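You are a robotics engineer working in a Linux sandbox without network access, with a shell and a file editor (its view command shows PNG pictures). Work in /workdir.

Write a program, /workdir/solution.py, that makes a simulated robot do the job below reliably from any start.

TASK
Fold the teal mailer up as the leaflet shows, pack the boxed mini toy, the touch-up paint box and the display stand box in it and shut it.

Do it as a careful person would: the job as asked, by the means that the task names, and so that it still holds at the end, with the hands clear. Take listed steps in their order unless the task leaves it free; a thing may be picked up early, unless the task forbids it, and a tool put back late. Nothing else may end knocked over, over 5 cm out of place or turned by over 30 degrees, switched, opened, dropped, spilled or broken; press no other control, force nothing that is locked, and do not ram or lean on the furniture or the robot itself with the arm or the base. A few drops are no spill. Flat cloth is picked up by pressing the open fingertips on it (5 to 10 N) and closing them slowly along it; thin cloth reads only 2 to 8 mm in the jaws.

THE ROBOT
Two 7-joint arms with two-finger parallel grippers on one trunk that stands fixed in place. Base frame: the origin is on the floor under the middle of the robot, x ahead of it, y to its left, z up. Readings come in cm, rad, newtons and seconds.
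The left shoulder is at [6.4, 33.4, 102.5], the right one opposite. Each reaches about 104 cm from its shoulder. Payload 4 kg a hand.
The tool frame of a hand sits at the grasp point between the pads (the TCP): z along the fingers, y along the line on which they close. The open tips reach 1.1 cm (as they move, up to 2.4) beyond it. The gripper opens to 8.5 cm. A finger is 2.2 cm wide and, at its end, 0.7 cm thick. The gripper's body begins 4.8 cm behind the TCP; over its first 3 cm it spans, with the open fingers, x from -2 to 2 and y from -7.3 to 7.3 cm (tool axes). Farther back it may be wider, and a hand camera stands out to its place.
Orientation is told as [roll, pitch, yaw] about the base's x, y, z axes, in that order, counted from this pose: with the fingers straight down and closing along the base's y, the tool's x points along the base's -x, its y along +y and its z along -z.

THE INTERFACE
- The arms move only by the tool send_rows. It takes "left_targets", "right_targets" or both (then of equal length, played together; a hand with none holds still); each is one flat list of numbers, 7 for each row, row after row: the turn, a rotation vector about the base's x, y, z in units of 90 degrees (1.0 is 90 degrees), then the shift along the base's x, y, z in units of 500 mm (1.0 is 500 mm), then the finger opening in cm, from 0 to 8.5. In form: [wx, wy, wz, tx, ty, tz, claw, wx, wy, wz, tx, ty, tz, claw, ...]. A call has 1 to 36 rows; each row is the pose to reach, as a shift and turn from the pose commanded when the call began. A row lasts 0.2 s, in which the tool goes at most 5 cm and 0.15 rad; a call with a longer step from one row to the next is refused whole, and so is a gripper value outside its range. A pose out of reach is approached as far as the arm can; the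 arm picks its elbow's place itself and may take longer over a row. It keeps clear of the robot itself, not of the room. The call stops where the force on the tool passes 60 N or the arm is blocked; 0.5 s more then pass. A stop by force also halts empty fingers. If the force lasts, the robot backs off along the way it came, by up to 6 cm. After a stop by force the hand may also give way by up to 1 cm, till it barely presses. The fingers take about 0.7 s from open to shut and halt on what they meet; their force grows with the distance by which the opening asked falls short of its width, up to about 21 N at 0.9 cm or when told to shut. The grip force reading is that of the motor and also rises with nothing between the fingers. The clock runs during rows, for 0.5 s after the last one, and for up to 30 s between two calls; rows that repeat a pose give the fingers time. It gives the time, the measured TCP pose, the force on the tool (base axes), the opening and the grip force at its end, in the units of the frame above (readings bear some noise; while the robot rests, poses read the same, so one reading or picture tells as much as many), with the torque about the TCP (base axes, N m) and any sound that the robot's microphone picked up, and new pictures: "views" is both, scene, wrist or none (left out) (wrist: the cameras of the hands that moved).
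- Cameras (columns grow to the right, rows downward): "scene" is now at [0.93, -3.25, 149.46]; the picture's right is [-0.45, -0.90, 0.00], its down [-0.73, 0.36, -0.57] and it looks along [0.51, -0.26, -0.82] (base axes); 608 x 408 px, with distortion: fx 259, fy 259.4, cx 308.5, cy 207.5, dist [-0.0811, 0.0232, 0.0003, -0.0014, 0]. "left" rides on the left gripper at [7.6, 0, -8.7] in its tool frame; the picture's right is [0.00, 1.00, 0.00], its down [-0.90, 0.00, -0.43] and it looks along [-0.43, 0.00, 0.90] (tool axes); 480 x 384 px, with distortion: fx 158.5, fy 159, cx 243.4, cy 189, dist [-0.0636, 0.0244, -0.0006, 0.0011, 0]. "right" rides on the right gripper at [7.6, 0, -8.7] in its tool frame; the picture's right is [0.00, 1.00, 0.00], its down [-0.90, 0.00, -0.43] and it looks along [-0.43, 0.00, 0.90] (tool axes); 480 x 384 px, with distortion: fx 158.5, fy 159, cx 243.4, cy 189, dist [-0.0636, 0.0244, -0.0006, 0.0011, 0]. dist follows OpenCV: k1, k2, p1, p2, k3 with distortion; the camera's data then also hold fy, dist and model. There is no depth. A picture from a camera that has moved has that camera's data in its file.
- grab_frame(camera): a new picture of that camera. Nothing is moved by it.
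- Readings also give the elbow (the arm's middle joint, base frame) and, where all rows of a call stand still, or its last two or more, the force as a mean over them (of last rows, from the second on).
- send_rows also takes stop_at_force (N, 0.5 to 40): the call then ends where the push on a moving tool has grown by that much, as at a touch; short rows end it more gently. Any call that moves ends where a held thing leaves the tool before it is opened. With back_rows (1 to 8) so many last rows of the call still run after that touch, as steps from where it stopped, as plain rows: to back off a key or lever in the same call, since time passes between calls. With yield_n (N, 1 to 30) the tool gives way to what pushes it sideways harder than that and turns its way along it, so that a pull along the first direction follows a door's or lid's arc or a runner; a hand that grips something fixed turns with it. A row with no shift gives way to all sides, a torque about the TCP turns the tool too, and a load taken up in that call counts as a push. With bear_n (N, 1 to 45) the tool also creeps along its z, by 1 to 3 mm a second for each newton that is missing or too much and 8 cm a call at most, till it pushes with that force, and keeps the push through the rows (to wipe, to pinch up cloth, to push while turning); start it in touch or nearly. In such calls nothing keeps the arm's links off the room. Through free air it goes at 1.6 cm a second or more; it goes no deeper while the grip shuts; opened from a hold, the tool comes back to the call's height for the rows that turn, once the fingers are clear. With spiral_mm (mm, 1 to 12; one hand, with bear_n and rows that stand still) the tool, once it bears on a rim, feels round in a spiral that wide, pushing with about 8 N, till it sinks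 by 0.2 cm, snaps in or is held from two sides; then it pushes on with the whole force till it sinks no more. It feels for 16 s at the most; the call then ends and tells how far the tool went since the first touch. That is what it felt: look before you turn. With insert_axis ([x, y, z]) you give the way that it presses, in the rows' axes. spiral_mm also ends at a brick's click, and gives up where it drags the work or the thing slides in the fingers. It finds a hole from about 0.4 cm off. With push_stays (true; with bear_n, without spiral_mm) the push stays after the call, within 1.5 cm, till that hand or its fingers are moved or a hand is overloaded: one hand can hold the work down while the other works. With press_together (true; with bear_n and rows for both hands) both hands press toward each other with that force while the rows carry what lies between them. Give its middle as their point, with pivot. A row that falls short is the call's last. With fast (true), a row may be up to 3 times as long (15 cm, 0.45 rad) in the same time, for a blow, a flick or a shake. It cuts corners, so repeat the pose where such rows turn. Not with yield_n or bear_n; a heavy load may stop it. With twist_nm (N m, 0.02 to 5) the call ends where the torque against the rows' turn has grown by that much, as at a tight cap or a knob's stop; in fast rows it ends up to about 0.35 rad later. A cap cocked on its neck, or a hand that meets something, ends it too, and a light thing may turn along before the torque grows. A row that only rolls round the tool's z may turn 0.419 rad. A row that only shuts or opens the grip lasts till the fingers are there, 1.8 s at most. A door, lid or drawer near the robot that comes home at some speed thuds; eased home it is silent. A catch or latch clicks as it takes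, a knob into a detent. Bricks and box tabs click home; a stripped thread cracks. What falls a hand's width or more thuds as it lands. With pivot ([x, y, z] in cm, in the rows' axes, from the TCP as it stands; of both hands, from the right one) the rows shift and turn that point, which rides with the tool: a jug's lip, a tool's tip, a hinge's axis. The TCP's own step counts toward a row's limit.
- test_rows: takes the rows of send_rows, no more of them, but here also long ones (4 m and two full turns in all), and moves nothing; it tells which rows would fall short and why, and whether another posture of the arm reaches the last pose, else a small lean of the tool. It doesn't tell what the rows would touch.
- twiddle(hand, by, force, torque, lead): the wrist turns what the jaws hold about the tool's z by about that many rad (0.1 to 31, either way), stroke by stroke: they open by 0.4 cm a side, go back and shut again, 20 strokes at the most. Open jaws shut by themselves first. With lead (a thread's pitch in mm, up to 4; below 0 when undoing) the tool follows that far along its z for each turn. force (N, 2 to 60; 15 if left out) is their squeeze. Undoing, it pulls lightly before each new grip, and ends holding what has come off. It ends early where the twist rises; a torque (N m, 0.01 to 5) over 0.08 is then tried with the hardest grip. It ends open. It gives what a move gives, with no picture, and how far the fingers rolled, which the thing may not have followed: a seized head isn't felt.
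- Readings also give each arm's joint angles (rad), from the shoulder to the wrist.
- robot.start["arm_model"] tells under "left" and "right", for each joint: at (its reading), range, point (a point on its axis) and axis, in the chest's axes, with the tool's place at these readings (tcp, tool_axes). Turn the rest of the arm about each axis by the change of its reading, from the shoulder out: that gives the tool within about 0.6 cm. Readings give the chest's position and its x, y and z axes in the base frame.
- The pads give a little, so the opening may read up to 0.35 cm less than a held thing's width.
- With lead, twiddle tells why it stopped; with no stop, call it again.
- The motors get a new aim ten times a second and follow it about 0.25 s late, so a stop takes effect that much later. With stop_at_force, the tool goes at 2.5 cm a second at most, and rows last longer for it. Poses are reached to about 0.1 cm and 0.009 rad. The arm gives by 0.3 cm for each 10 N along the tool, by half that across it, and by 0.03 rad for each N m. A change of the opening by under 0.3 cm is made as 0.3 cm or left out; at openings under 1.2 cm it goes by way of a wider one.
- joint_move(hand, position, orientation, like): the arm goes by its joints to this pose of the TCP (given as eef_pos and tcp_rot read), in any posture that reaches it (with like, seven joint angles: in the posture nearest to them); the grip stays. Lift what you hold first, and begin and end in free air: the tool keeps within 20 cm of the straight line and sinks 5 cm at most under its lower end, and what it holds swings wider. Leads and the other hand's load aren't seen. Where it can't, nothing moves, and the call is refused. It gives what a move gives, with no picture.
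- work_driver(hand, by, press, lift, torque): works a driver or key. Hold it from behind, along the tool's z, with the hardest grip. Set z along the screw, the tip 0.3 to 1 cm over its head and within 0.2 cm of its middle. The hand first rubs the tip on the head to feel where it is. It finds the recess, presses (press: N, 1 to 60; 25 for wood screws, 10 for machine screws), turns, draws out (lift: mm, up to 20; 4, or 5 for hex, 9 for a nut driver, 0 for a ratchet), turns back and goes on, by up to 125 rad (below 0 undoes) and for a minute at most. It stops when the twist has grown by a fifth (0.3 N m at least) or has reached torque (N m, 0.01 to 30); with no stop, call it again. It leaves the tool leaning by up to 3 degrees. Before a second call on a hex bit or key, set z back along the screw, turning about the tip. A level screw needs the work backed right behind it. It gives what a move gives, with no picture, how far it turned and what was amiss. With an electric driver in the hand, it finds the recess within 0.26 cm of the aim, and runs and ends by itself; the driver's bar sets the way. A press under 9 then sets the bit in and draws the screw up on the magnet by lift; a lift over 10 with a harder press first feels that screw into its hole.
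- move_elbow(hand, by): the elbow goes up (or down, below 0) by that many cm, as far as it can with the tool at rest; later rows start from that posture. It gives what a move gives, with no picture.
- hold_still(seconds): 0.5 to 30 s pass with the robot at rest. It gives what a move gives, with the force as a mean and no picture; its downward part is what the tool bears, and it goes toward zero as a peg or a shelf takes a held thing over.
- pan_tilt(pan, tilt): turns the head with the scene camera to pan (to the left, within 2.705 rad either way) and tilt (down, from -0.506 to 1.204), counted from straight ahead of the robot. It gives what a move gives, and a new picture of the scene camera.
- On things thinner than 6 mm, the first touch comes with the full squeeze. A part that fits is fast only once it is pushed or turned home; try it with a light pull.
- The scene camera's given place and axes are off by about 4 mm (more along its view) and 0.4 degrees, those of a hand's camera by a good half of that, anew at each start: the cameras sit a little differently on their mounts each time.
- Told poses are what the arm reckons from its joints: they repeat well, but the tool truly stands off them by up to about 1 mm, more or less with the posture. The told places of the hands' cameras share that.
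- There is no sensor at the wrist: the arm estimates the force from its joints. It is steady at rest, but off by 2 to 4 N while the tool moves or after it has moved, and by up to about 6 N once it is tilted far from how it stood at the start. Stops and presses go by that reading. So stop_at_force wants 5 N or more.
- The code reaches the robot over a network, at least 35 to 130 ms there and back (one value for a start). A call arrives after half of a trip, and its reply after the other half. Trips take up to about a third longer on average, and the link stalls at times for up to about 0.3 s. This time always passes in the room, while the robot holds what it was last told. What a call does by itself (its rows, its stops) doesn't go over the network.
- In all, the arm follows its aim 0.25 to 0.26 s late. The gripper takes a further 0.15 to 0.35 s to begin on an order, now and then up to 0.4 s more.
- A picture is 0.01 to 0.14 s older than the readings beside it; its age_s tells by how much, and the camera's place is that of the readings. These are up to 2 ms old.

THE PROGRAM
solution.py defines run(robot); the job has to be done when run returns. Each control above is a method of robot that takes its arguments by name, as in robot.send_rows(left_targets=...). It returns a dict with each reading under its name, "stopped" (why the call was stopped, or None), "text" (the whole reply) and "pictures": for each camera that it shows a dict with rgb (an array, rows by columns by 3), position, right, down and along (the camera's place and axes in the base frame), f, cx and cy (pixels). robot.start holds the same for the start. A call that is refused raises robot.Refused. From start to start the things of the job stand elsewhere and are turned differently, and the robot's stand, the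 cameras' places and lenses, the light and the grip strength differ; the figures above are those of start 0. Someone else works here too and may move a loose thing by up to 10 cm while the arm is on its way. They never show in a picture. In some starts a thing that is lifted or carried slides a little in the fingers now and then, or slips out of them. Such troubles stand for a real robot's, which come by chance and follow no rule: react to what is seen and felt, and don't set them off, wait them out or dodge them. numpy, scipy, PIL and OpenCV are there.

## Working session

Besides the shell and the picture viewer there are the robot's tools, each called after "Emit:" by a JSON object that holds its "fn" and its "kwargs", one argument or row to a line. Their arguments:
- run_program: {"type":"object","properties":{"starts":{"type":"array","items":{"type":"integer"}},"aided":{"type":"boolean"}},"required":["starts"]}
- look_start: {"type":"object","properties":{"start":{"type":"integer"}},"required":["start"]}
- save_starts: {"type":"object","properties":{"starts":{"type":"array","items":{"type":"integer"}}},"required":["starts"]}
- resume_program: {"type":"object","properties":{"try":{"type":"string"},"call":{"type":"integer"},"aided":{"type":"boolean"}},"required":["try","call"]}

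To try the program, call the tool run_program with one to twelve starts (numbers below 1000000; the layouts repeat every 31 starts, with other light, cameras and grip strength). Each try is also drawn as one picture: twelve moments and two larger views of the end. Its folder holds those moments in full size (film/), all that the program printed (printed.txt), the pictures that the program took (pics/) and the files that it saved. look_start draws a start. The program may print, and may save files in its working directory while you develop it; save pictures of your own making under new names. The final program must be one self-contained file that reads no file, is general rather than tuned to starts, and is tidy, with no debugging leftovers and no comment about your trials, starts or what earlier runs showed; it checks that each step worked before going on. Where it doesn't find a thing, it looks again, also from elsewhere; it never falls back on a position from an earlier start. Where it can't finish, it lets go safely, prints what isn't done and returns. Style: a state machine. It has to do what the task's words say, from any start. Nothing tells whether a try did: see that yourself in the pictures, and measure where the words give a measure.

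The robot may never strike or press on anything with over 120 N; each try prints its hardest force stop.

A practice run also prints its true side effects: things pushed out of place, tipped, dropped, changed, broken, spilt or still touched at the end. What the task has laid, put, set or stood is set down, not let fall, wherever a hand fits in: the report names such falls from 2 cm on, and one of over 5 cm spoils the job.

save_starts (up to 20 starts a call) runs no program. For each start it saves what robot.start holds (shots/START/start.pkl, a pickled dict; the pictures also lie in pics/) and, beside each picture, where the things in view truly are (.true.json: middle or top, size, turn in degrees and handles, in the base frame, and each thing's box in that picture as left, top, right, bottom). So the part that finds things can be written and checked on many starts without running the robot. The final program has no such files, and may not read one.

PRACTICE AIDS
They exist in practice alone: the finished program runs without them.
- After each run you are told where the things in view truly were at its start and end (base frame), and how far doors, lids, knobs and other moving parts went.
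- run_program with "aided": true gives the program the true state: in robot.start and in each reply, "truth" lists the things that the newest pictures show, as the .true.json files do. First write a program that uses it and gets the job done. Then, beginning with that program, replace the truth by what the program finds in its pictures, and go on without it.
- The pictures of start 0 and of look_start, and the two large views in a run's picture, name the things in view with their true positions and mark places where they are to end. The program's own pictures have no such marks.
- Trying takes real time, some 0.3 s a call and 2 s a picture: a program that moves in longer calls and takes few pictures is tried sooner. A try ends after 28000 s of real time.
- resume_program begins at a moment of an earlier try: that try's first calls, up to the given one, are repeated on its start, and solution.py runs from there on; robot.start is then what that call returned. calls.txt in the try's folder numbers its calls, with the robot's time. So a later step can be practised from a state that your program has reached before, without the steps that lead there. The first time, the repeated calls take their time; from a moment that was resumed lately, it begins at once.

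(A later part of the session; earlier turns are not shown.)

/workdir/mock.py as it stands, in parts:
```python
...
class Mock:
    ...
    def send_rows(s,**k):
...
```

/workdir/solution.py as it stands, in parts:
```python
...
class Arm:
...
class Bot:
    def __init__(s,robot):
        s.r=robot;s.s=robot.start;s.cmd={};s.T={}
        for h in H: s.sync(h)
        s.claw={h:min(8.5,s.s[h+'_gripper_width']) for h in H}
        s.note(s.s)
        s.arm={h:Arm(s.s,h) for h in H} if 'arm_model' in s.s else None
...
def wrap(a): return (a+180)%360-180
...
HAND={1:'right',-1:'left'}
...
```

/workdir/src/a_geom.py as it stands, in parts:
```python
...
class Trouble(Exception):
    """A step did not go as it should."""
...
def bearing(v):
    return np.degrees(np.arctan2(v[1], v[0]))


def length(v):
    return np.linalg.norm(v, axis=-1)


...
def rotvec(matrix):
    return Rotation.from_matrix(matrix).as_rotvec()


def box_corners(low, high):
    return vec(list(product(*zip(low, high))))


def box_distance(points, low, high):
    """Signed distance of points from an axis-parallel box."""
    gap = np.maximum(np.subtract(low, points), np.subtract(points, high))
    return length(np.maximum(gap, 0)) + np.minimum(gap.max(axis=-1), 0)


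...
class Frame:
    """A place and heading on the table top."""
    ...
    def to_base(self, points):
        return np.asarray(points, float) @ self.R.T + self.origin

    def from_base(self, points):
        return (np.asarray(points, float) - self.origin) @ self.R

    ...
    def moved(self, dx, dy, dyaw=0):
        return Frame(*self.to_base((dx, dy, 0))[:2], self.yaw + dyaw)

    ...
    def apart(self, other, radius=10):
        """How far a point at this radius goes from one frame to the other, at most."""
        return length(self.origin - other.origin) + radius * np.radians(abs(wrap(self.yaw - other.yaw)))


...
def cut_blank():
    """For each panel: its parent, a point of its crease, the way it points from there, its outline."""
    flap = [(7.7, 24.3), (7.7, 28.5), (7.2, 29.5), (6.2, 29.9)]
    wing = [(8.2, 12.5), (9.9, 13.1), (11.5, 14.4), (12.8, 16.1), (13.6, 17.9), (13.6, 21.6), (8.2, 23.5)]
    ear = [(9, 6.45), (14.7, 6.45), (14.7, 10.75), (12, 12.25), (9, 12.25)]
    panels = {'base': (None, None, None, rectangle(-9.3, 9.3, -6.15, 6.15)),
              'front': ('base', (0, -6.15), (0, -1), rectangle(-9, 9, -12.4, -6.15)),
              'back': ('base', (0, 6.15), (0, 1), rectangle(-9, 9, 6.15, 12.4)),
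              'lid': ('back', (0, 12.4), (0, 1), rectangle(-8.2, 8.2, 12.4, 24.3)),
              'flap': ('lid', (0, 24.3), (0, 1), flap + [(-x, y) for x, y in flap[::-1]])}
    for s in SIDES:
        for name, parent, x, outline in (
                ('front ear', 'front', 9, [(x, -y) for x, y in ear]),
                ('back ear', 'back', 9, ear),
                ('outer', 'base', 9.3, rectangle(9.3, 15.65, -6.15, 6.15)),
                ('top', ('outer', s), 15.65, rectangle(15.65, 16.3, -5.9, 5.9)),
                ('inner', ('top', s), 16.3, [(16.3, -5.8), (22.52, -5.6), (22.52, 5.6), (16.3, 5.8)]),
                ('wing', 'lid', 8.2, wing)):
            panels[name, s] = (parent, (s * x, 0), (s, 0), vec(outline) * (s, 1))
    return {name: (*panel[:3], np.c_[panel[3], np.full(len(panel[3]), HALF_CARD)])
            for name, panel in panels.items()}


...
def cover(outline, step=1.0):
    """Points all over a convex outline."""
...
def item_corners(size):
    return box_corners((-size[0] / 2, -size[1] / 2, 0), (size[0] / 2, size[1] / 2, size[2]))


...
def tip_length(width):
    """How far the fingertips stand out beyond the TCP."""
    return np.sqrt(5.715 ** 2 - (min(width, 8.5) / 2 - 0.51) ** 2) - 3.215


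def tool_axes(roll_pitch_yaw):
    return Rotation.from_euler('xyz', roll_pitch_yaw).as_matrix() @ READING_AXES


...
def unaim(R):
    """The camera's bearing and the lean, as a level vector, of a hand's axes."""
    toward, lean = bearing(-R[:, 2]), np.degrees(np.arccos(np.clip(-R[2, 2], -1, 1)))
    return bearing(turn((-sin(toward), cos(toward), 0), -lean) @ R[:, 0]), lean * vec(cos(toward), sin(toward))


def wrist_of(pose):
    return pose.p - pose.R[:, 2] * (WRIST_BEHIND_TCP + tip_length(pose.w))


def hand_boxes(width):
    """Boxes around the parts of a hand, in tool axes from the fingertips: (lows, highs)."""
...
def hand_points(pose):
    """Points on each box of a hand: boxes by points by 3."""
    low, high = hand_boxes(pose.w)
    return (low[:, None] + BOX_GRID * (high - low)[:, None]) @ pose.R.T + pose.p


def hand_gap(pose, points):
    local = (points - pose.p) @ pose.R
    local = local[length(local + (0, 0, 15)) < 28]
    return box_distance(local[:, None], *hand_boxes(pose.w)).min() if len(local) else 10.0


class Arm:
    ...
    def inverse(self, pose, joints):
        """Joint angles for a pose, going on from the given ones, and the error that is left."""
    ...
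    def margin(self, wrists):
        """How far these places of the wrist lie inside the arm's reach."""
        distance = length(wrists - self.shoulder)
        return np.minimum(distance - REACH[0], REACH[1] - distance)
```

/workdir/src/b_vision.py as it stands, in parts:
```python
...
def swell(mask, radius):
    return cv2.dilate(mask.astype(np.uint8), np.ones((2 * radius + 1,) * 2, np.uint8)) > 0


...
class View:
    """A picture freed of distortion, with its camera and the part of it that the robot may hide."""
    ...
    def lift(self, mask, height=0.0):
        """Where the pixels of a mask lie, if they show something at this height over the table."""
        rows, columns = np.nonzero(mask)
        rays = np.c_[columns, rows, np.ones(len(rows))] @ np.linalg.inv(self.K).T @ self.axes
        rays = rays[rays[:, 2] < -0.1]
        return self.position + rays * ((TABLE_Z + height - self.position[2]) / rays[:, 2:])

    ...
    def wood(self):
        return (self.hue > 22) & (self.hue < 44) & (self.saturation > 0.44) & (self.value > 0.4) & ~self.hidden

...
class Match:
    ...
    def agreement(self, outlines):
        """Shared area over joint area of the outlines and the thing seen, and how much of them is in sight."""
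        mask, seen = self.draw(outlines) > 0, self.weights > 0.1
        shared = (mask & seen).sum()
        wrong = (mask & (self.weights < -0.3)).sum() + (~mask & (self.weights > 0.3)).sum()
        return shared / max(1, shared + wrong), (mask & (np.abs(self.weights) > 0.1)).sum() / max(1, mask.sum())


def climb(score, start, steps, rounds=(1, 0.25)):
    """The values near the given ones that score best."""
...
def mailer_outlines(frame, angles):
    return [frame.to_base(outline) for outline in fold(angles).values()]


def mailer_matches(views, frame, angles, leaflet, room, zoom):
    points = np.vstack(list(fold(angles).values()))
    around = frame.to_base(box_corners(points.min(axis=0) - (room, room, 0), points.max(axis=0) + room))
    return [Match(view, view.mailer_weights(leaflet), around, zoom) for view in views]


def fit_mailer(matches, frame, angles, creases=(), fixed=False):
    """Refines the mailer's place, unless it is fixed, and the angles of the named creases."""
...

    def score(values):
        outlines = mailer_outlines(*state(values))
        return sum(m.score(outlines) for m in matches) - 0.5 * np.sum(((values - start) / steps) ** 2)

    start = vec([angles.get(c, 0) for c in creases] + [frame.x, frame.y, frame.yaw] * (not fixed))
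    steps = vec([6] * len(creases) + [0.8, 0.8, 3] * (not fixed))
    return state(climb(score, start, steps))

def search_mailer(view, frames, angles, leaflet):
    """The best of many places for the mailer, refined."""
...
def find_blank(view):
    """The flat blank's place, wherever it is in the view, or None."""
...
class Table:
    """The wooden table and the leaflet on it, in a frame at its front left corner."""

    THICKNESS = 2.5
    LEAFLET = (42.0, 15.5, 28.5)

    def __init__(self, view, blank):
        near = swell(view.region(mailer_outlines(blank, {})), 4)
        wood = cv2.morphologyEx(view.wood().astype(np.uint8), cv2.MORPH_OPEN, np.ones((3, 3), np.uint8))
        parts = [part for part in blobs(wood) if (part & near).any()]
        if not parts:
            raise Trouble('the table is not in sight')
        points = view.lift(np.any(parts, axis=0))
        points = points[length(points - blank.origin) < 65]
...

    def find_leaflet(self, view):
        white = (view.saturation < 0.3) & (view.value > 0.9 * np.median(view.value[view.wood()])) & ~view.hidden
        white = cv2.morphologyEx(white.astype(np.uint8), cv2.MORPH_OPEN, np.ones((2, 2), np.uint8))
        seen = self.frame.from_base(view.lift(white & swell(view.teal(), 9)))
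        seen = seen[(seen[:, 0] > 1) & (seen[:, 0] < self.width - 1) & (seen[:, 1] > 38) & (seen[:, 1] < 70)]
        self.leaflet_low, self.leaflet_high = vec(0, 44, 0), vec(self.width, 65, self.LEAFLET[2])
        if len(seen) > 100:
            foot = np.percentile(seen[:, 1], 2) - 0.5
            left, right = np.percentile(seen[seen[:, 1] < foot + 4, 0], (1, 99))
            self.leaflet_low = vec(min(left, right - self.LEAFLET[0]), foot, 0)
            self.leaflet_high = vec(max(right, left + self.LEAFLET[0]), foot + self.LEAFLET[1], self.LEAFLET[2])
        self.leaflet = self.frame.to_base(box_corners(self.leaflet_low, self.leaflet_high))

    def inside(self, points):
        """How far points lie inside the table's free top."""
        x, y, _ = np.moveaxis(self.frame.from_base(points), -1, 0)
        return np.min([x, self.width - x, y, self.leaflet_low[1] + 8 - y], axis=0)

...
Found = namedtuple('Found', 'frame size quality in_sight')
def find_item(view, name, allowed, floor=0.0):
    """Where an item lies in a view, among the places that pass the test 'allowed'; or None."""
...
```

```bash
cd /workdir
sed -n '/^def back/,/^def side_hold\|^def run/p' runs/025_start21/solution.py | head -14; cat runs/025_start21/printed.txt | cut -c1-170 | tail -22; grep -l nudge runs/0*/solution.py; sed -n '/^def nudge/,/^def run/p' runs/031_start21/solution.py; cut -c1-170 runs/031_start21/printed.txt
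```

```text
def back(b,s):
    h=HAND[s];g=HAND[-s];hint(b,'back')
    up(b,g,12,(-s*12,0))
    hold(b,g,-s*20,0,mo(-s,110,-50,30),1.8,12)
    Q=mo(s,180,0,28)
    def P(a,x=11.7,r=14): return W((s*x,6.15+r*cs(a)+.9*sn(a),r*sn(a)-.2*cs(a)),Q,0,1.1)
    to(b,h,P(22,17),18);hint(b,moving=True)
    mv(b,h,[P(a) for a in (22,35,50,65,80,95)],v=2.5,tag='95',views='wrist')
    mv(b,h,[P(a) for a in (110,125,135,145)],v=2.5,tag='145',views='both')
    b.wait(6);mv(b,h,[P(a) for a in (130,115,100,85,70)]+[P(70,18)],v=3,tag='rel',views='wrist')
    hint(b,moving=False,back=85);up(b,g,12);look(b,'back done')
def run(robot):
[6.4] hold: l(-3.08 3.46 0.81)F(-2 -1 9)w0.0 r(21.76 -13.84 23.08)F(0 0 0)w8.5   | M[0.  0.  0.1] yaw-72.0 t0
[10.3] dragged: l(-5.92 -5.75 3.03)F(0 1 1)w0.0 r(21.76 -13.82 23.07)F(-0 0 1)w8.5   | M[-1.9 -7.2  0.2] yaw-68.0 t0
[15.7] hold: l(-3.95 10.14 0.31)F(-4 -3 34)w0.0 r(23.13 -8.36 23.09)F(0 0 0)w8.5   | M[0.  0.1 0.2] yaw-68.0 t0
[24.9] 5: l(-3.94 10.15 0.31)F(-4 -3 34)w0.0 r(5.00 -12.15 1.20)F(0 -2 -1)w0.0  BW=10 FW=3 LOW=2 ROW=1 | M[0.  0.1 1.2] yaw-68.0 t10
[28.9] 68: l(-3.93 10.18 0.32)F(-3 -2 35)w0.0 r(4.97 -1.32 15.40)F(-0 -2 -1)w0.0  BW=66 FW=5 LOW=2 ROW=2 | M[0.  3.8 5.8] yaw-67.0 t66
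[36.0] rel: l(-3.93 10.16 0.32)F(-3 -2 35)w0.0 r(5.01 -16.13 5.34)F(1 -1 0)w0.0  BW=31 FW=1 LOW=2 | M[0.1 0.9 3.4] yaw-68.0 t31
[37.2] swung: l(-4.31 9.92 8.04)F(-1 1 1)w0.0 r(5.04 -16.05 5.29)F(1 -1 0)w0.0  BW=31 FW=1 LOW=1 ROW=1 | M[-0.4  0.7  3.3] yaw-68.0 t31
[44.4] hold: l(-4.23 3.46 0.90)F(-2 0 36)w0.0 r(5.40 -16.77 5.31)F(1 -1 0)w0.0  BW=30 FW=1 | M[ 0.  -1.   0.1] yaw-68.0 t0
[49.2] 5: l(-4.24 3.56 1.04)F(-3 1 39)w0.0 r(5.10 -12.52 -0.10)F(1 -3 -4)w0.0  BW=30 FW=13 LOW=1 ROW=1 | M[ 0.1 -0.8  0.7] yaw-67.0 t6
[51.4] 70: l(-4.15 3.67 1.03)F(-2 2 38)w0.0 r(6.51 -9.21 4.16)F(-1 -3 -4)w0.0  BW=29 FW=61 LOW=1 ROW=1 | M[ 0.3 -0.6  0.6] yaw-66.0 t4
[53.2] 143: l(-4.10 3.89 0.92)F(-0 4 34)w0.0 r(6.80 -3.26 3.02)F(-1 -3 3)w0.0  BW=29 FW=134 | M[0.7 0.1 0.1] yaw-62.0 t0
[64.3] front done: l(-16.43 3.28 11.99)F(-1 -1 2)w0.0 r(6.95 -11.76 7.41)F(0 -0 -0)w0.0  FW=78 LFE=-0 RFE=-0 | M[ 0.5 -0.2  0.2] yaw-62.0 t0
[70.2] hold: l(-16.45 5.17 12.03)F(-2 1 1)w0.0 r(19.70 0.82 0.70)F(-0 -8 32)w0.0  LFE=-0 RFE=-0 | M[0.  0.  0.2] yaw-62.0 t0
[76.0] 95: l(-12.68 5.79 13.46)F(0 4 1)w0.0 r(19.70 0.82 0.70)F(-0 -8 32)w0.0  LLW=12 LOW=-1 RBE=-1 RFE=-0 RIW=2 ROW=2 RWT=2 | M[0.  0.1 1.4] yaw-62.0 t5
[78.3] 145: l(-12.72 -4.80 7.75)F(0 3 4)w0.0 r(19.70 0.82 0.70)F(-0 -8 32)w0.0  LBE=-1 LFE=-0 LLW=16 RBE=-2 RFE=-0 | M[0.  0.  0.2] yaw-62.0 t0
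[88.9] rel: l(-18.95 11.83 12.54)F(-0 -2 2)w0.0 r(19.71 0.83 0.70)F(-0 -8 32)w0.0  LBE=-1 LLW=5 RBE=-1 RFE=-0 | M[0.  0.  0.2] yaw-62.0 t0
[90.5] back done: l(-18.91 11.86 12.51)F(-0 -2 1)w0.0 r(19.64 0.53 12.04)F(1 -1 -0)w0.0  LBE=-1 LLW=5 RBE=-1 RFE=-0 | M[0.  0.  0.1] yaw-62.0 t0
runs/030_start21/solution.py
runs/031_start21/solution.py
def nudge(b,s,a):
    h=HAND[s];Q=mo(s,180,0,28);hint(b,'nudge')
    def P(a,x=11.7,r=14): return W((s*x,6.15+r*cs(a)+.9*sn(a),r*sn(a)-.2*cs(a)),Q,0,1.1)
    to(b,h,P(68,18),16);hint(b,moving=True);mv(b,h,[P(68),P(80),P(a)],v=1.2,tag='nudge',views='both');mv(b,h,[P(72),P(72,18)],v=1.2,tag='rel',views='both');hint(b,moving=False)
def run(robot):
[108.5] start: l(47.00 29.86 15.99)F(0 0 2)w0.0 r(50.16 -20.73 13.94)F(-0 -0 -1)w3.5  FW=78 | M[55.7  0.   0.1] yaw-88.0 t0
[112.9] hold: l(-19.79 0.87 0.66)F(-2 -5 32)w0.0 LLW=5 | M[0.  0.  0.2] yaw-88.0 t0
[118.8] 118: r(12.68 0.41 11.95)F(1 -0 1)w0.0  RLW=4 | M[0.  0.  0.2] yaw-88.0 t0
[121.7] slid: r(2.98 2.61 3.99)F(0 0 8)w0.0  BW=139 LBE=-6 RBE=-6 RLW=1 | M[0.  0.  0.1] yaw-88.0 t0
[128.4] held: r(2.99 2.25 3.41)F(0 1 11)w0.0  BW=146 LBE=-22 RBE=-22 | M[0.  0.  0.1] yaw-88.0 t0
[133.3] rel: r(18.97 11.76 12.54)F(-1 -0 -1)w0.0  LBE=-8 RBE=-8 | M[0.  0.  0.2] yaw-88.0 t0
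[133.3] back done: r(18.97 11.76 12.54)F(-1 -0 -1)w0.0   | M[0.  0.  0.2] yaw-88.0 t0
[141.2] back135: r(6.01 3.54 2.84)F(2 -1 2)w0.0  BW=77 RBE=147 | M[-0.  -0.2  0.2] yaw-89.0 t0
[148.6] rel: r(15.08 2.95 2.85)F(-0 -1 1)w0.0  RBE=85 | M[-0.  -0.2  0.2] yaw-89.0 t0
[155.6] front135: r(6.08 -3.67 2.77)F(1 0 0)w0.0  FW=74 RFE=146 | M[-0.  -0.2  0.1] yaw-89.0 t0
[163.2] rel: r(15.10 -3.15 2.80)F(-1 -1 -1)w0.0  RFE=85 | M[-0.  -0.2  0.2] yaw-89.0 t0
[173.0] hold: r(19.53 0.85 0.70)F(1 -7 34)w0.0   | M[-0.1 -0.3  0.2] yaw-88.0 t0
[180.7] back135: l(-6.03 3.36 2.88)F(-2 0 0)w0.0 LBE=145 | M[-0.1 -0.3  0.2] yaw-88.0 t0
[188.2] rel: l(-15.14 2.88 2.80)F(-0 0 -0)w0.0 LBE=84 | M[-0.1 -0.3  0.2] yaw-88.0 t0
[195.8] front135: l(-6.03 -3.79 2.85)F(-2 1 0)w0.0 LFE=146 | M[-0.1 -0.3  0.2] yaw-88.0 t0
[203.3] rel: l(-15.09 -3.29 2.96)F(1 0 -0)w0.0 LFE=84 | M[-0.1 -0.3  0.2] yaw-88.0 t0
[205.3] e: l(-15.14 -3.28 14.00)F(2 1 2)w0.0  | M[-0.1 -0.3  0.2] yaw-88.0 t0
[210.4] nudge: l(-12.75 6.24 13.46)F(-2 4 -0)w0.0 LID=2 | M[0.  0.  0.2] yaw-88.0 t0
[213.2] rel: l(-19.06 11.25 12.79)F(2 1 1)w0.0  | M[0.  0.  0.2] yaw-88.0 t0
[221.9] grip: r(3.73 -6.30 4.05)F(-0 -1 1)w0.3  BW=83 FW=90 | M[ 0.1 -0.1  0.2] yaw-88.0 t0
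[229.8] lifted: r(4.27 -6.37 6.23)F(0 -0 0)w0.3  FW=84 ROW=5 | M[ 0.1 -0.2  2.2] yaw-88.0 t9
[231.2] under: l(-21.32 -0.11 1.90)F(-2 0 2)w0.0  | M[ 0.1 -0.2  2.2] yaw-88.0 t9
[232.9] 25: l(-20.22 -0.12 4.41)F(-2 1 -0)w0.0 r(3.67 -6.32 4.07)F(-0 -0 4)w0.3  FW=90 LIW=7 LOW=23 LWT=8 ROW=1 | M[-0.  -0.2  0.2] yaw-88.0 t0
[236.9] 92: l(-9.88 -0.10 11.40)F(-1 -0 2)w0.0 LBE=89 LFE=89 LOW=87 | M[ 0.1 -0.2  0.1] yaw-88.0 t0
[239.5] 180: l(-7.59 -0.13 6.06)F(-2 -1 5)w6.7 LBE=93 LIW=25 LOW=90 LWT=70 | M[ 0.2 -0.1  0.1] yaw-88.0 t0
[241.1] 195: l(-7.55 -0.11 4.72)F(-1 -2 4)w6.4 LIW=35 LWT=76 | M[ 0.2 -0.1  0.1] yaw-88.0 t0
[242.6] 210: l(-7.85 -0.09 3.69)F(-0 -2 4)w6.1 LIW=45 LWT=81 | M[ 0.2 -0.1  0.1] yaw-88.0 t0
[244.1] 225: l(-8.14 -0.10 2.70)F(-0 -1 4)w5.2 LBE=91 LIW=57 LWT=85 | M[ 0.2 -0.1  0.1] yaw-88.0 t0
[245.5] 240: l(-8.46 -0.14 2.04)F(1 -3 3)w3.8 LIW=68 LOW=89 LWT=88 | M[ 0.1 -0.1  0.1] yaw-88.0 t0
[246.7] 265: l(-8.71 -0.14 2.02)F(3 -1 8)w2.0 LIW=86 LWT=82 | M[-0.2 -0.2  0.1] yaw-88.0 t0
[247.9] pinch: l(-9.09 -0.06 2.00)F(0 -5 12)w0.9 LIW=109 LWT=71 | M[-0.1 -0.1  0.1] yaw-88.0 t0
[252.6] rolled: l(-9.06 -0.09 10.07)F(-2 -1 0)w3.0 LIW=106 LWT=73 | M[-0.  -0.2  0.2] yaw-88.0 t0
```

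```bash
cd /workdir/src && python3 - <<'E'
s=open('b_vision.py').read()
a=s.index("    def find_leaflet");b=s.index("    def inside")
s=s[:a]+'''    def find_leaflet(self, view):
        """The leaflet stands across the middle of the table; its foot is where the white begins."""
        white = (view.saturation < 0.3) & (view.value > 0.9 * np.median(view.value[view.wood()])) & ~view.hidden
        x, y, _ = self.frame.from_base(view.lift(~swell(~white, 1))).T
        y = y[(abs(x - self.width / 2) < 15) & (y > 0.6 * self.depth) & (y < self.depth)]
        foot = np.percentile(y, 2) - 0.5 if len(y) > 50 else 0.7 * self.depth
        self.leaflet_low = vec(self.width / 2 - 25, foot, 0)
        self.leaflet_high = self.leaflet_low + (50, 15.5, 28.5)
        self.leaflet = self.frame.to_base(box_corners(self.leaflet_low, self.leaflet_high))

'''+s[b:]
s=s.replace("    LEAFLET = (42.0, 15.5, 28.5)\n","")
s=s.replace('''            def score(values):
                return match.score([Frame(*values).to_base(corners)])
            start = max(((x, y, yaw) for yaw in range(0, 180, 15)), key=score)
            frame = Frame(*climb(score, start, (0.6, 0.6, 10)))
            fit, in_sight = match.agreement([frame.to_base(corners)])
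            results.append(Found(frame, size, fit * doubt, in_sight))
''','''            def outline(values):
                blur = np.clip(values[3], -0.15, 0.35) * np.sign(corners - corners.mean(axis=0))
                return [Frame(*values[:3]).to_base(corners + blur)]

            def score(values):
                return match.score(outline(values))
            best = climb(score, max(((x, y, yaw, 0.1) for yaw in range(0, 180, 10)), key=score), (0.6, 0.6, 10, 0.15))
            fit, in_sight = match.agreement(outline(best))
            results.append(Found(Frame(*best[:3]), size, fit * doubt, in_sight))
''')
open('b_vision.py','w').write(s)
E
cat > c_moves.py <<'E'


# ---------------------------------------------------------------- the moves, in the mailer's frame
# Folded card springs back by over a third, so each crease is bent well past square and held there.

# A finger's way round a crease, the seconds that it stays, and its way back.
Stroke = namedtuple('Stroke', 'side out seconds back')
# A fingertip that pins the card to the table; depth is how far it is sent into the table.
Pin = namedtuple('Pin', 'side point R depth')

UPRIGHT_GRIP = aim(90, -90, 22)
LID_HINGE = vec(0, 6.275, 6.375)
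LID_LENGTH = 11.9


def edge_at(point, R, width=0, across=0, along=0):
    """The pose that puts an edge of the fingertips, so far off in the tool's x and y, at a point."""
    return Pose(vec(point) - R[:, 0] * across - R[:, 1] * along, R, width)


def lowest_edge_at(point, R):
    return edge_at(point, R, 0, -1.1 * np.sign(R[2, 0]) * (abs(R[2, 0]) > 0.05))


def raised(pose, height):
    return pose._replace(p=pose.p + (0, 0, height))


def pin_for_drag(s):
    return Pin(s, (4 * s, 3.5), aim(180, 0, 35, s), 0.6)


def pin_back_wall(s):
    return Pin(s, (4 * s, 10.2), aim(90, 0, 35, s), 1.8)


def pin_base(s):
    return Pin(s, (5 * s, 3.5), aim(180, 0, 40, s), 1.7)


def pin_side(s):
    return Pin(s, (19.8 * s, 0), aim(110, -50, 30, s), 1.8)


def swing_stroke(s):
    """Gets under the overhanging front edge and swings the base up, which breaks the back crease."""
    R = aim(90, -90, 25)

    def at(angle, radius=17):
        return edge_at((5 * s, 6.15 - radius * cos(angle), 0.13 + radius * sin(angle)), R, along=1.1 * 0, across=1.1)
    out = [edge_at((5 * s, -14, -2.8), R, across=1.1), at(-9.5, 17.6), at(-3, 17.4), at(5, 17.3)]
    return Stroke(s, out + [at(a) for a in (15, 30, 45, 60, 68)], 4, [at(a) for a in (60, 45, 30, 15)] + [at(15, 22)])


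def front_stroke(s):
    R = aim(90, -90, 25)

    def at(angle, radius=5, x=7):
        y, z = -6.15 - radius * cos(angle) - 0.13 * sin(angle), 0.13 + radius * sin(angle) - 0.13 * cos(angle)
        return edge_at((x * s, y, z), R, across=1.1)
    out = [edge_at((5 * s, -14, -2.8), R, across=1.1), at(-29, 5.9, 5), at(-10, 5.3, 5), at(5, 5.2, 5),
           at(20, 5.1, 5), at(45, 5, 5.5), at(70, 5, 6.5)] + [at(a) for a in (90, 115, 130, 145)]
    return Stroke(s, out, 7, [at(a) for a in (125, 105, 85, 65)] + [at(60, 9)])


def behind_wing(s, angle, radius=14):
    point = (11.7 * s, 6.15 + radius * cos(angle) + 0.9 * sin(angle), radius * sin(angle) - 0.2 * cos(angle))
    return edge_at(point, aim(180, 0, 28, s), across=1.1)


def back_stroke(s, start, most=155):
    """Raises the back wall by the lid's wing, slides down onto the wall itself and bends it over."""
    def on_wall(angle, x, radius):
        point = (x * s, 6.85 + radius * cos(angle) + 0.13 * sin(angle), radius * sin(angle) - 0.13 * cos(angle))
        return edge_at(point, aim(180, 25, 25, s), across=-1.1)
    out = [behind_wing(s, start - 8, 17.5)] + [behind_wing(s, a) for a in np.linspace(start - 8, 118, 8)]
    out += [on_wall(128, 11, 13), on_wall(136, 7.5, 11), on_wall(142, 5, 8), on_wall(146, 4, 5.5), on_wall(most, 4, 5.5)]
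    back = [on_wall(146, 4, 5.5), on_wall(138, 5, 8), on_wall(130, 7.5, 11), on_wall(122, 11, 13)]
    return Stroke(s, out, 7, back + [behind_wing(s, a) for a in (110, 95, 80, 70)] + [behind_wing(s, 70, 18)])


def nudge_stroke(s, start):
    """Sets the back wall square again after its ears have pushed it out."""
    out = [behind_wing(s, start - 10, 18), behind_wing(s, start - 10), behind_wing(s, 85), behind_wing(s, 94)]
    return Stroke(s, out, 2, [behind_wing(s, 72), behind_wing(s, 72, 18)])


def ear_stroke(s, wall):
    end, hinge, R = (1, 6.45, aim(143, -30, 47, s)) if wall == 'back' else (-1, 6.7, aim(180, 0, 5, s))

    def at(angle, radius=4.2, axes=R):
        return Pose(vec((9 + radius * cos(angle)) * s, (hinge - radius * sin(angle)) * end, 2.8), axes, 0)
    if wall == 'back':
        out = [Pose(vec(x * s, y, z), aim(150, -10, 47, s), 0) for x, y, z in ((15, 11, 3.4), (12.2, 11, 2.9), (12.6, 7.2, 2.8))]
        out.append(at(20, 4.4, aim(147, -15, 47, s)))
    else:
        out = [at(-40, 5.6), at(-27, 5.3), at(0, 4.7), at(20, 4.4)]
    return Stroke(s, out + [at(a) for a in (45, 70, 95, 115, 135)], 5, [at(a) for a in (115, 95, 70, 45)] + [at(30, 7)])


def wing_stroke(s):
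    def at(angle, radius=4.3):
        toward = np.interp(angle, (30, 60, 90, 115, 138), (0, -10, -25, -42, -60))
        return Pose(vec((8.2 + radius * cos(angle)) * s, 6.5 - radius * sin(angle), 11.3), aim(150, toward, 55, s), 0)
    out = [at(-25, 8.5), at(-32, 4.9)] + [at(a) for a in (-10, 15, 40, 65, 90, 105, 120, 135)]
    return Stroke(s, out, 5, [at(a) for a in (115, 95, 75, 55)] + [at(50, 8)])


def on_front_wall(s, width=0, y=-6.25, lean=36):
    return Pose(vec(3.7 * s, y, 4.0), aim(180, 0, lean, s), width)


def tipped(s, angle, pivot):
    """The grip on the front wall, with the blank tipped about a line on that hand's side."""
    pose, R, line = on_front_wall(s), ry(angle * s), vec(pivot * s, 0, 0)
    return Pose(line + R @ (pose.p - line), R @ pose.R, 0)


def side_wall_paths(s):
    """A finger's ways to go under a side's strip, to lift it, to stand it up and to roll it inward."""
    def finger(x, z, width=0, outward=10, forward=22):
        return edge_at((x * s, 0, z), ry(outward * s) @ aim(90, -90, forward), width, along=-s * width / 2)

    def lifting(angle, outward, forward, radius=11.4):
        return finger(9.3 + radius * cos(angle) + 0.9 * sin(angle), radius * sin(angle) - 0.6 * cos(angle), 0, outward, forward)

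    def rolling(angle):
        x = 9 + 4.8 * cos(angle) + (0.825 if angle < 180 else 0.125) * sin(angle)
        width = np.clip(9.5 - x + min(1.3, (270 - angle) / 40), 0.9, 6.6)
        return finger(x, 6.4 + 4.8 * sin(angle) - 0.15 * cos(angle), width)
    return ([finger(26, 2, 0, 40, 0), finger(21.3, 1.8, 0, 40, 0)],
            [lifting(15, 40, 0, 11.8), lifting(25, 40, 0, 11.6)],
            [lifting(*a) for a in ((35, 40, 4), (45, 40, 8), (60, 33, 14), (75, 22, 19), (92, 10, 22))],
            [rolling(a) for a in range(105, 256, 15)] + [on_side_wall(s, 1.5)])


def on_side_wall(s, width, rock=0):
    return Pose(vec(8.98 * s, 0, 2), ry(rock * s) @ UPRIGHT_GRIP, width)


def over_side_wall(s, z):
    return lowest_edge_at((8.95 * s, 0, z), UPRIGHT_GRIP)


def on_side_top(s, z):
    """One fingertip on top of a side wall, clear of the lid."""
    R = aim(90, 0, 40, s)
    return edge_at((9.15 * s, -2, z), R, 3, along=1.5 * np.sign(R[2, 1]))


def on_lid(lid, distance):
    return LID_HINGE + distance * vec(0, -sin(lid), cos(lid))


def on_flap(lid, flap, distance):
    return on_lid(lid, LID_LENGTH) + distance * vec(0, -sin(lid + flap), cos(lid + flap))


def flap_grip(s, lid, flap, width=0, distance=2.6):
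    return Pose(on_flap(lid, flap, distance) + (3.5 * s, 0, 0), rx(lid + flap) @ aim(180, 0, 30, s), width)


def flap_path(s):
    return [flap_grip(s, -flap / 12, flap) for flap in np.linspace(0, 92, 7)]


def tuck_paths(s):
    """One finger bends the flap in and the other brings the lid down, till the flap is behind the
    front wall; then the second finger alone presses the lid home."""
    def both(lid, flap, lean=0, width=None):
        front = on_flap(lid, flap, 3.2) + HALF_CARD * vec(0, cos(lid + flap), sin(lid + flap))
        across, normal = vec(0, cos(lean), sin(lean)), vec(0, cos(lid), sin(lid))
        width = width or ((LID_HINGE - front) @ normal + HALF_CARD) / (across @ normal)
        return Pose(front + across * width / 2 + (3 * s, 0, 0), rx(lean) @ aim(180, 0, 0, s), width)

    def rear(lid, distance):
        point = on_lid(lid, distance) + HALF_CARD * vec(0, cos(lid), sin(lid)) + (3 * s, 0, 0)
        return Pose(point - 4 * vec(0, cos(10), sin(10)), rx(10) @ aim(180, 0, 0, s), 8)
    start = both(0, 45, width=6)
    bend = [raised(start, 3), both(0, 55, width=6), both(0, 80, width=5), both(0, 100, width=4)]
    lower = [both(lid, 110) for lid in (5, 15, 25, 35, 45)] + [both(55, 110, 3), both(62, 110, 9)]
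    enter = [both(67, 108, 13), both(71, 106, 16)]
    return bend + lower, enter, [rear(72, 6.5), rear(78, 7), rear(84, 7.5), rear(90, 8), rear(92, 8)]


def in_mailer(x, z, width):
    return Pose(vec(x, 0.4, z), UPRIGHT_GRIP, width)


def poses_of(*parts):
    """(side, pose) for all poses of strokes, pins and (side, poses) pairs."""
    poses = []
    for part in parts:
        if isinstance(part, Stroke):
            poses += [(part.side, pose) for pose in part.out + part.back]
        elif isinstance(part, Pin):
            poses.append((part.side, lowest_edge_at((*part.point, 0), part.R)))
        else:
            poses += [(part[0], pose) for pose in part[1]]
    return poses


def front_work(s):
    return poses_of(swing_stroke(s), front_stroke(s), pin_back_wall(-s), pin_base(-s))


def back_work(s):
    return poses_of(back_stroke(s, 25), pin_side(-s))


def wall_work(_=None):
    return [pose for s in SIDES for pose in poses_of(
        ear_stroke(s, 'back'), ear_stroke(s, 'front'), pin_side(s), (s, [on_front_wall(s)]),
        (s, sum(side_wall_paths(s), [])))]


def wing_work(s):
    return poses_of(wing_stroke(s), (-s, [on_front_wall(-s)]))


def flap_work(s):
    return poses_of((s, flap_path(s) + [flap_grip(s, 0, 0, 5, 8)]), (-s, [on_front_wall(-s)]))


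def tuck_work(s):
    return poses_of((s, sum(tuck_paths(s), [])), (-s, [on_side_top(-s, 6)]))
E
sed -i 's/, R, along=1.1 \* 0, across=1.1)/, R, across=1.1)/' c_moves.py; grep -n "def W\|dy=" ../lib1.py; grep -n "QF,0" ../ops.py | head -3
```

```text
37:def W(p,R,cl=0,dx=0,dy=0): return (A(p)-R[:,0]*dx-R[:,1]*dy,R,cl)
28:    def P(a,r=17.3): return W((s*5,6.15-r*cs(a),.13+r*sn(a)),QF,0,1.1)
29:    to(b,h,W((s*5,-14,-2.8),QF,0,1.1),8);hint(b,moving=True)
37:    def P(r,a,x): return W((s*x,-6.15-r*cs(a)-.13*sn(a),.13+r*sn(a)-.13*cs(a)),QF,0,1.1)
```

```bash
cd /workdir/src && cat > d_plan.py <<'E'


# ---------------------------------------------------------------- planning

# Boxes around the blank, (half width, least y, greatest y), and around it and the fingers that fold it.
LOW_PARTS = ((23, -6.2, 6.2), (14.7, -12.4, 12.4))
FLAT_PARTS = LOW_PARTS + ((13.6, 0, 24), (7.7, 0, 30))
WORK_PARTS = LOW_PARTS + ((27, -1.5, 1.5), (17, -10, 12.4))

Grasp = namedtuple('Grasp', 'side pose width')


def footprint_gap(frames, parts, points):
    """For each point, its least distance from these parts of the mailer at any of these places."""
    return np.min([box_distance(frame.from_base(points)[..., :2], (-x, y0), (x, y1))
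                   for frame in frames for x, y0, y1 in parts], axis=0)


def way_between(start, end):
    return [start.toward(end, share) for share in np.linspace(0, 1, int(start.apart(end, 23) / 5) + 2)]


class Planner:
    """Chooses places for the mailer and the items, and the hands that work on them."""

    def __init__(self, arms, table):
        self.arms, self.table, self.known = arms, table, {}

    def room(self, poses, origins, yaw):
        """For each place of a frame: by how much these (side, pose) are in reach and clear of the leaflet."""
        R, origins = rz(yaw), np.atleast_2d(origins)[:, None]
        wrists = vec([wrist_of(pose) for _, pose in poses]) @ R.T + origins
        cameras = vec([pose.p + pose.R @ (5, 0, -12) for _, pose in poses]) @ R.T + origins
        right = vec([side for side, _ in poses]) > 0
        reach = np.where(right, self.arms[1].margin(wrists), self.arms[-1].margin(wrists))
        return np.min([reach, self.table.gap(wrists) - 6, self.table.gap(cameras) - 6], axis=(0, 2))

    def room_for(self, work, side, origins, yaw):
        if (work, side) not in self.known:
            self.known[work, side] = work(side)
        return self.room(self.known[work, side], origins, yaw)

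    def either(self, work, origins, yaw):
        return np.maximum(*(self.room_for(work, s, origins, yaw) for s in SIDES))

    def best_side(self, work, frame):
        return max(SIDES, key=lambda s: self.room_for(work, s, frame.origin, frame.yaw)[0])

    def support(self, points, origins, yaw):
        points = np.c_[points, np.zeros(len(points))] @ rz(yaw).T + np.atleast_2d(origins)[:, None]
        return self.table.inside(points).min(axis=1)

    def wall_room(self, origins, yaw):
        resting = list(product((-9.3, 9.3), (-6.2, 6.2))) + [(-19.8, 0), (19.8, 0)]
        return np.min([self.room_for(wall_work, 0, origins, yaw), self.either(back_work, origins, yaw),
                       2 * self.support(resting, origins, yaw) - 3], axis=0)

    def lid_room(self, origins, yaw):
        resting = list(product((-9.3, 9.3), (-6.2, 6.2)))
        return np.min([self.room_for(wing_work, s, origins, yaw) for s in SIDES]
                      + [self.either(work, origins, yaw) for work in (flap_work, tuck_work)]
                      + [2 * self.support(resting, origins, yaw) - 2], axis=0)

    def work_place(self, start, room, items):
        """The place on the table with the best room that is near the start and disturbs few items."""
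        table, ranked = self.table, []
        grid = list(product(np.arange(12, table.width - 11, 2), np.arange(7, 32, 2), [0]))
        origins = table.frame.to_base(grid)
        for yaw in start.yaw + np.arange(-110, 111, 5):
            if abs(wrap(yaw - table.frame.yaw)) < 80:
                score = np.minimum(room(origins, yaw), 4) - 0.04 * length(origins - start.origin) - 0.02 * abs(yaw - start.yaw)
                ranked += [(score[i], Frame(*origins[i, :2], yaw)) for i in np.argsort(-score)[:25]]
        ranked = sorted(ranked, key=lambda entry: -entry[0])[:120]
        return max(ranked, key=lambda entry: entry[0] - sum(
            cost for corners, cost in items if self.in_the_way(start, entry[1], corners)))[1]

    @staticmethod
    def in_the_way(start, end, corners):
        return min(footprint_gap(way_between(start, end), LOW_PARTS, corners).min(),
                   footprint_gap([end], WORK_PARTS, corners).min()) < 1.0

    def short_of_edge(self, frame, side):
        """How much farther the blank has to stick out over the table's front for a finger to get under it."""
        return self.table.frame.from_base(frame.to_base([(5 * side + dx, -9.8, 0) for dx in (-1.5, 1.5)]))[:, 1].max()

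    def edge_place(self, start, items):
        """Where along the table's front the blank is to overhang, and the hand that goes under it."""
        options = []
        for side, slide in product(SIDES, np.arange(-30, 31, 2)):
            short = self.short_of_edge(start, side)
            shift = self.table.frame.R @ (slide, np.clip(0, -short - 3, -short - 0.6), 0)
            frame = Frame(start.x + shift[0], start.y + shift[1], start.yaw)
            room = min(self.room_for(front_work, side, frame.origin, frame.yaw)[0],
                       self.support([(-5 * side, 3), (-4 * side, 10.2), (0, 20)], frame.origin, frame.yaw)[0] - 1.5)
            upset = sum(footprint_gap(way_between(start, frame)[1:], FLAT_PARTS, c).min() < 0.5 for c in items)
            options.append((min(room, 4) - 0.1 * length(shift) - upset, frame, side))
        return max(options, key=lambda option: option[0])[1:]

    def look_pose(self, side, frame, scenery):
        """A pose beside the mailer from which the hand's camera sees it and the head's view stays free."""
        beside = bearing(frame.origin) - 100 * side

        def at(way):
            return Pose(frame.origin + vec(22 * cos(way), 22 * sin(way), 17), aim(way + 180, way, 38), 0)

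        def score(way):
            room = min(self.room([(side, at(way))], (0, 0, 0), 0)[0], hand_gap(at(way), scenery), 5)
            return room - 0.06 * abs(way - beside)
        return at(max(beside + np.arange(-60, 61, 6), key=score))

    def grasps(self, item, leans, scenery, any_way=False):
        """The ways to take an item, in its own frame, that are in reach and clear: (room, grasp), best first."""
        options = []
        headings = range(0, 360, 90) if any_way else (90, 270)
        for side, heading, lean in product(SIDES, headings, leans):
            width = item.size[0] if heading % 180 else item.size[1]
            for skew, spare in product((0, -14, 14) if any_way else (0,), (3.5, 2, 1)):
                low = max(0.3 + 1.1 * sin(lean), item.size[2] - 1.3)
                pose = Pose(vec(0, 0, low), aim(heading + skew, heading + skew + 180, lean), min(8.5, width + spare))
                room = self.hand_room(side, item.frame.place(pose))
                if room > -1 and pose.w > width + 0.9 + abs(skew) / 20:
                    room = min(room, 4 * hand_gap(item.frame.place(pose), scenery), 3)
                    penalty = abs(skew) / 20 + 0.5 * (width > item.size[0]) + 0.3 * (3.5 - spare) + lean / 100
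                    options.append((room - penalty, room, Grasp(side, pose, width)))
        return [option[1:] for option in sorted(options, key=lambda option: -option[0]) if option[1] > 0]

    def hand_room(self, side, pose):
        """The room of one pose in the base frame; the camera must not point at the arm's own shoulder."""
        home = bearing(self.arms[side].shoulder - wrist_of(pose))
        return min(self.room([(side, pose)], (0, 0, 0), 0)[0], (abs(wrap(unaim(pose.R)[0] - home)) - 35) / 5)

    def packing_grasp(self, item, mailer, scenery):
        """(room, grasp) of the best way to take an item so that it can go straight into the mailer."""
        for room, grasp in self.grasps(item, (22,), scenery):
            inside = min(self.hand_room(grasp.side, mailer.place(in_mailer(x, z, 4)))
                         for x, z in ((-2.5, 1), (2.5, 1), (0, 10)))
            if inside > 0:
                return min(room, inside), grasp
        return -1, None

    def parking(self, item, others, keep_out, mailer, scenery, later):
        """(grasp, place) to set an item down out of the way, where it can be packed from later; or None.
        The scenery is what stands about now, 'later' what will when the item is packed."""
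        table = self.table
        spots = table.frame.to_base(list(product(np.arange(3, table.width, 2), np.arange(3, table.depth, 2), [0])))
        free = np.min([keep_out(spots) - 1, table.inside(spots), table.gap(spots) - 2]
                      + [length(spots - other.frame.origin) - 4.5 for other in others], axis=0) - length(item.size[:2]) / 2
        worth = np.minimum(free, 3) - 0.05 * length(spots - item.frame.origin)
        options = []
        for room, grasp in self.grasps(item, (0, 22, 32, 40, 48), scenery, True)[:3]:
            arm = self.arms[grasp.side]
            usable = (free > -1) & (length((spots - arm.shoulder)[:, :2]) < 81)
            for i in [i for i in np.argsort(-worth) if usable[i]][:12]:
                for offset in (0, -35, 35, -70, 70, 110, -110):
                    yaw = bearing(spots[i] - arm.shoulder) + offset - round(unaim(grasp.pose.R)[0] / 90) * 90
                    place = Frame(*spots[i, :2], yaw)
                    pose = place.place(square(grasp.pose))
                    fit = min(self.hand_room(grasp.side, pose), 4 * hand_gap(pose, scenery), 3)
                    if fit > 0:
                        fit = min(fit, self.packing_grasp(item._replace(frame=place), mailer, later)[0])
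                    if fit > 0:
                        options.append((fit + worth[i] + room, grasp, place))
                        break
            if options:
                return max(options, key=lambda option: option[0])[1:]
        return None


def square(pose):
    """A grasp pose, in the item's frame, once the jaws have turned the item square to them."""
    heading = unaim(pose.R)[0]
    return pose._replace(R=rz(round(heading / 90) * 90 - heading) @ pose.R)
E
cat > e_hands.py <<'E'


# ---------------------------------------------------------------- driving the arms

class Hands:
    """Moves the two hands through poses in the base frame and keeps their readings."""

    def __init__(self, robot):
        self.robot, self.readings, self.clicks = robot, dict(robot.start), 0
        self.arms = {s: Arm(robot.start, HAND[s]) for s in SIDES}
        self.sent = {s: self.measured(s, min(8.5, self.read(s, 'gripper_width'))) for s in SIDES}

    def read(self, side, name):
        return self.readings[HAND[side] + '_' + name]

    def measured(self, side, width):
        R = tool_axes(self.read(side, 'tcp_rot'))
        return Pose(vec(self.read(side, 'eef_pos')) + R[:, 2] * tip_length(width), R, width)

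    def take_in(self, reply):
        self.readings.update(reply)
        self.clicks += sum(line.count('click') for line in reply['text'].splitlines() if line.startswith('heard'))

    def wait(self, seconds):
        self.take_in(self.robot.hold_still(seconds=seconds))

    def rows(self, paths, step):
        """The paths cut into rows, with the hands passing their n-th poses together."""
        rows = {s: [self.sent[s]] for s in paths}
        for goals in zip(*paths.values()):
            legs = [(rows[s][-1], goal, rotvec(goal.R @ rows[s][-1].R.T)) for s, goal in zip(paths, goals)]
            count = 1 + int(max(max(length(b.p - a.p) / step, length(spin) / min(0.12, 0.04 + step / 20),
                                    abs(b.w - a.w) / 2) for a, b, spin in legs))
            for s, (a, b, spin) in zip(paths, legs):
                rows[s] += [Pose(a.p + share * (b.p - a.p), Rotation.from_rotvec(share * spin).as_matrix() @ a.R,
                                 a.w + share * (b.w - a.w)) for share in np.arange(1, count + 1) / count]
        return {s: poses[1:] for s, poses in rows.items()}

    def row(self, side, pose):
        start = self.sent[side]
        shift = pose.p - pose.R[:, 2] * tip_length(pose.w) - start.p + start.R[:, 2] * tip_length(start.w)
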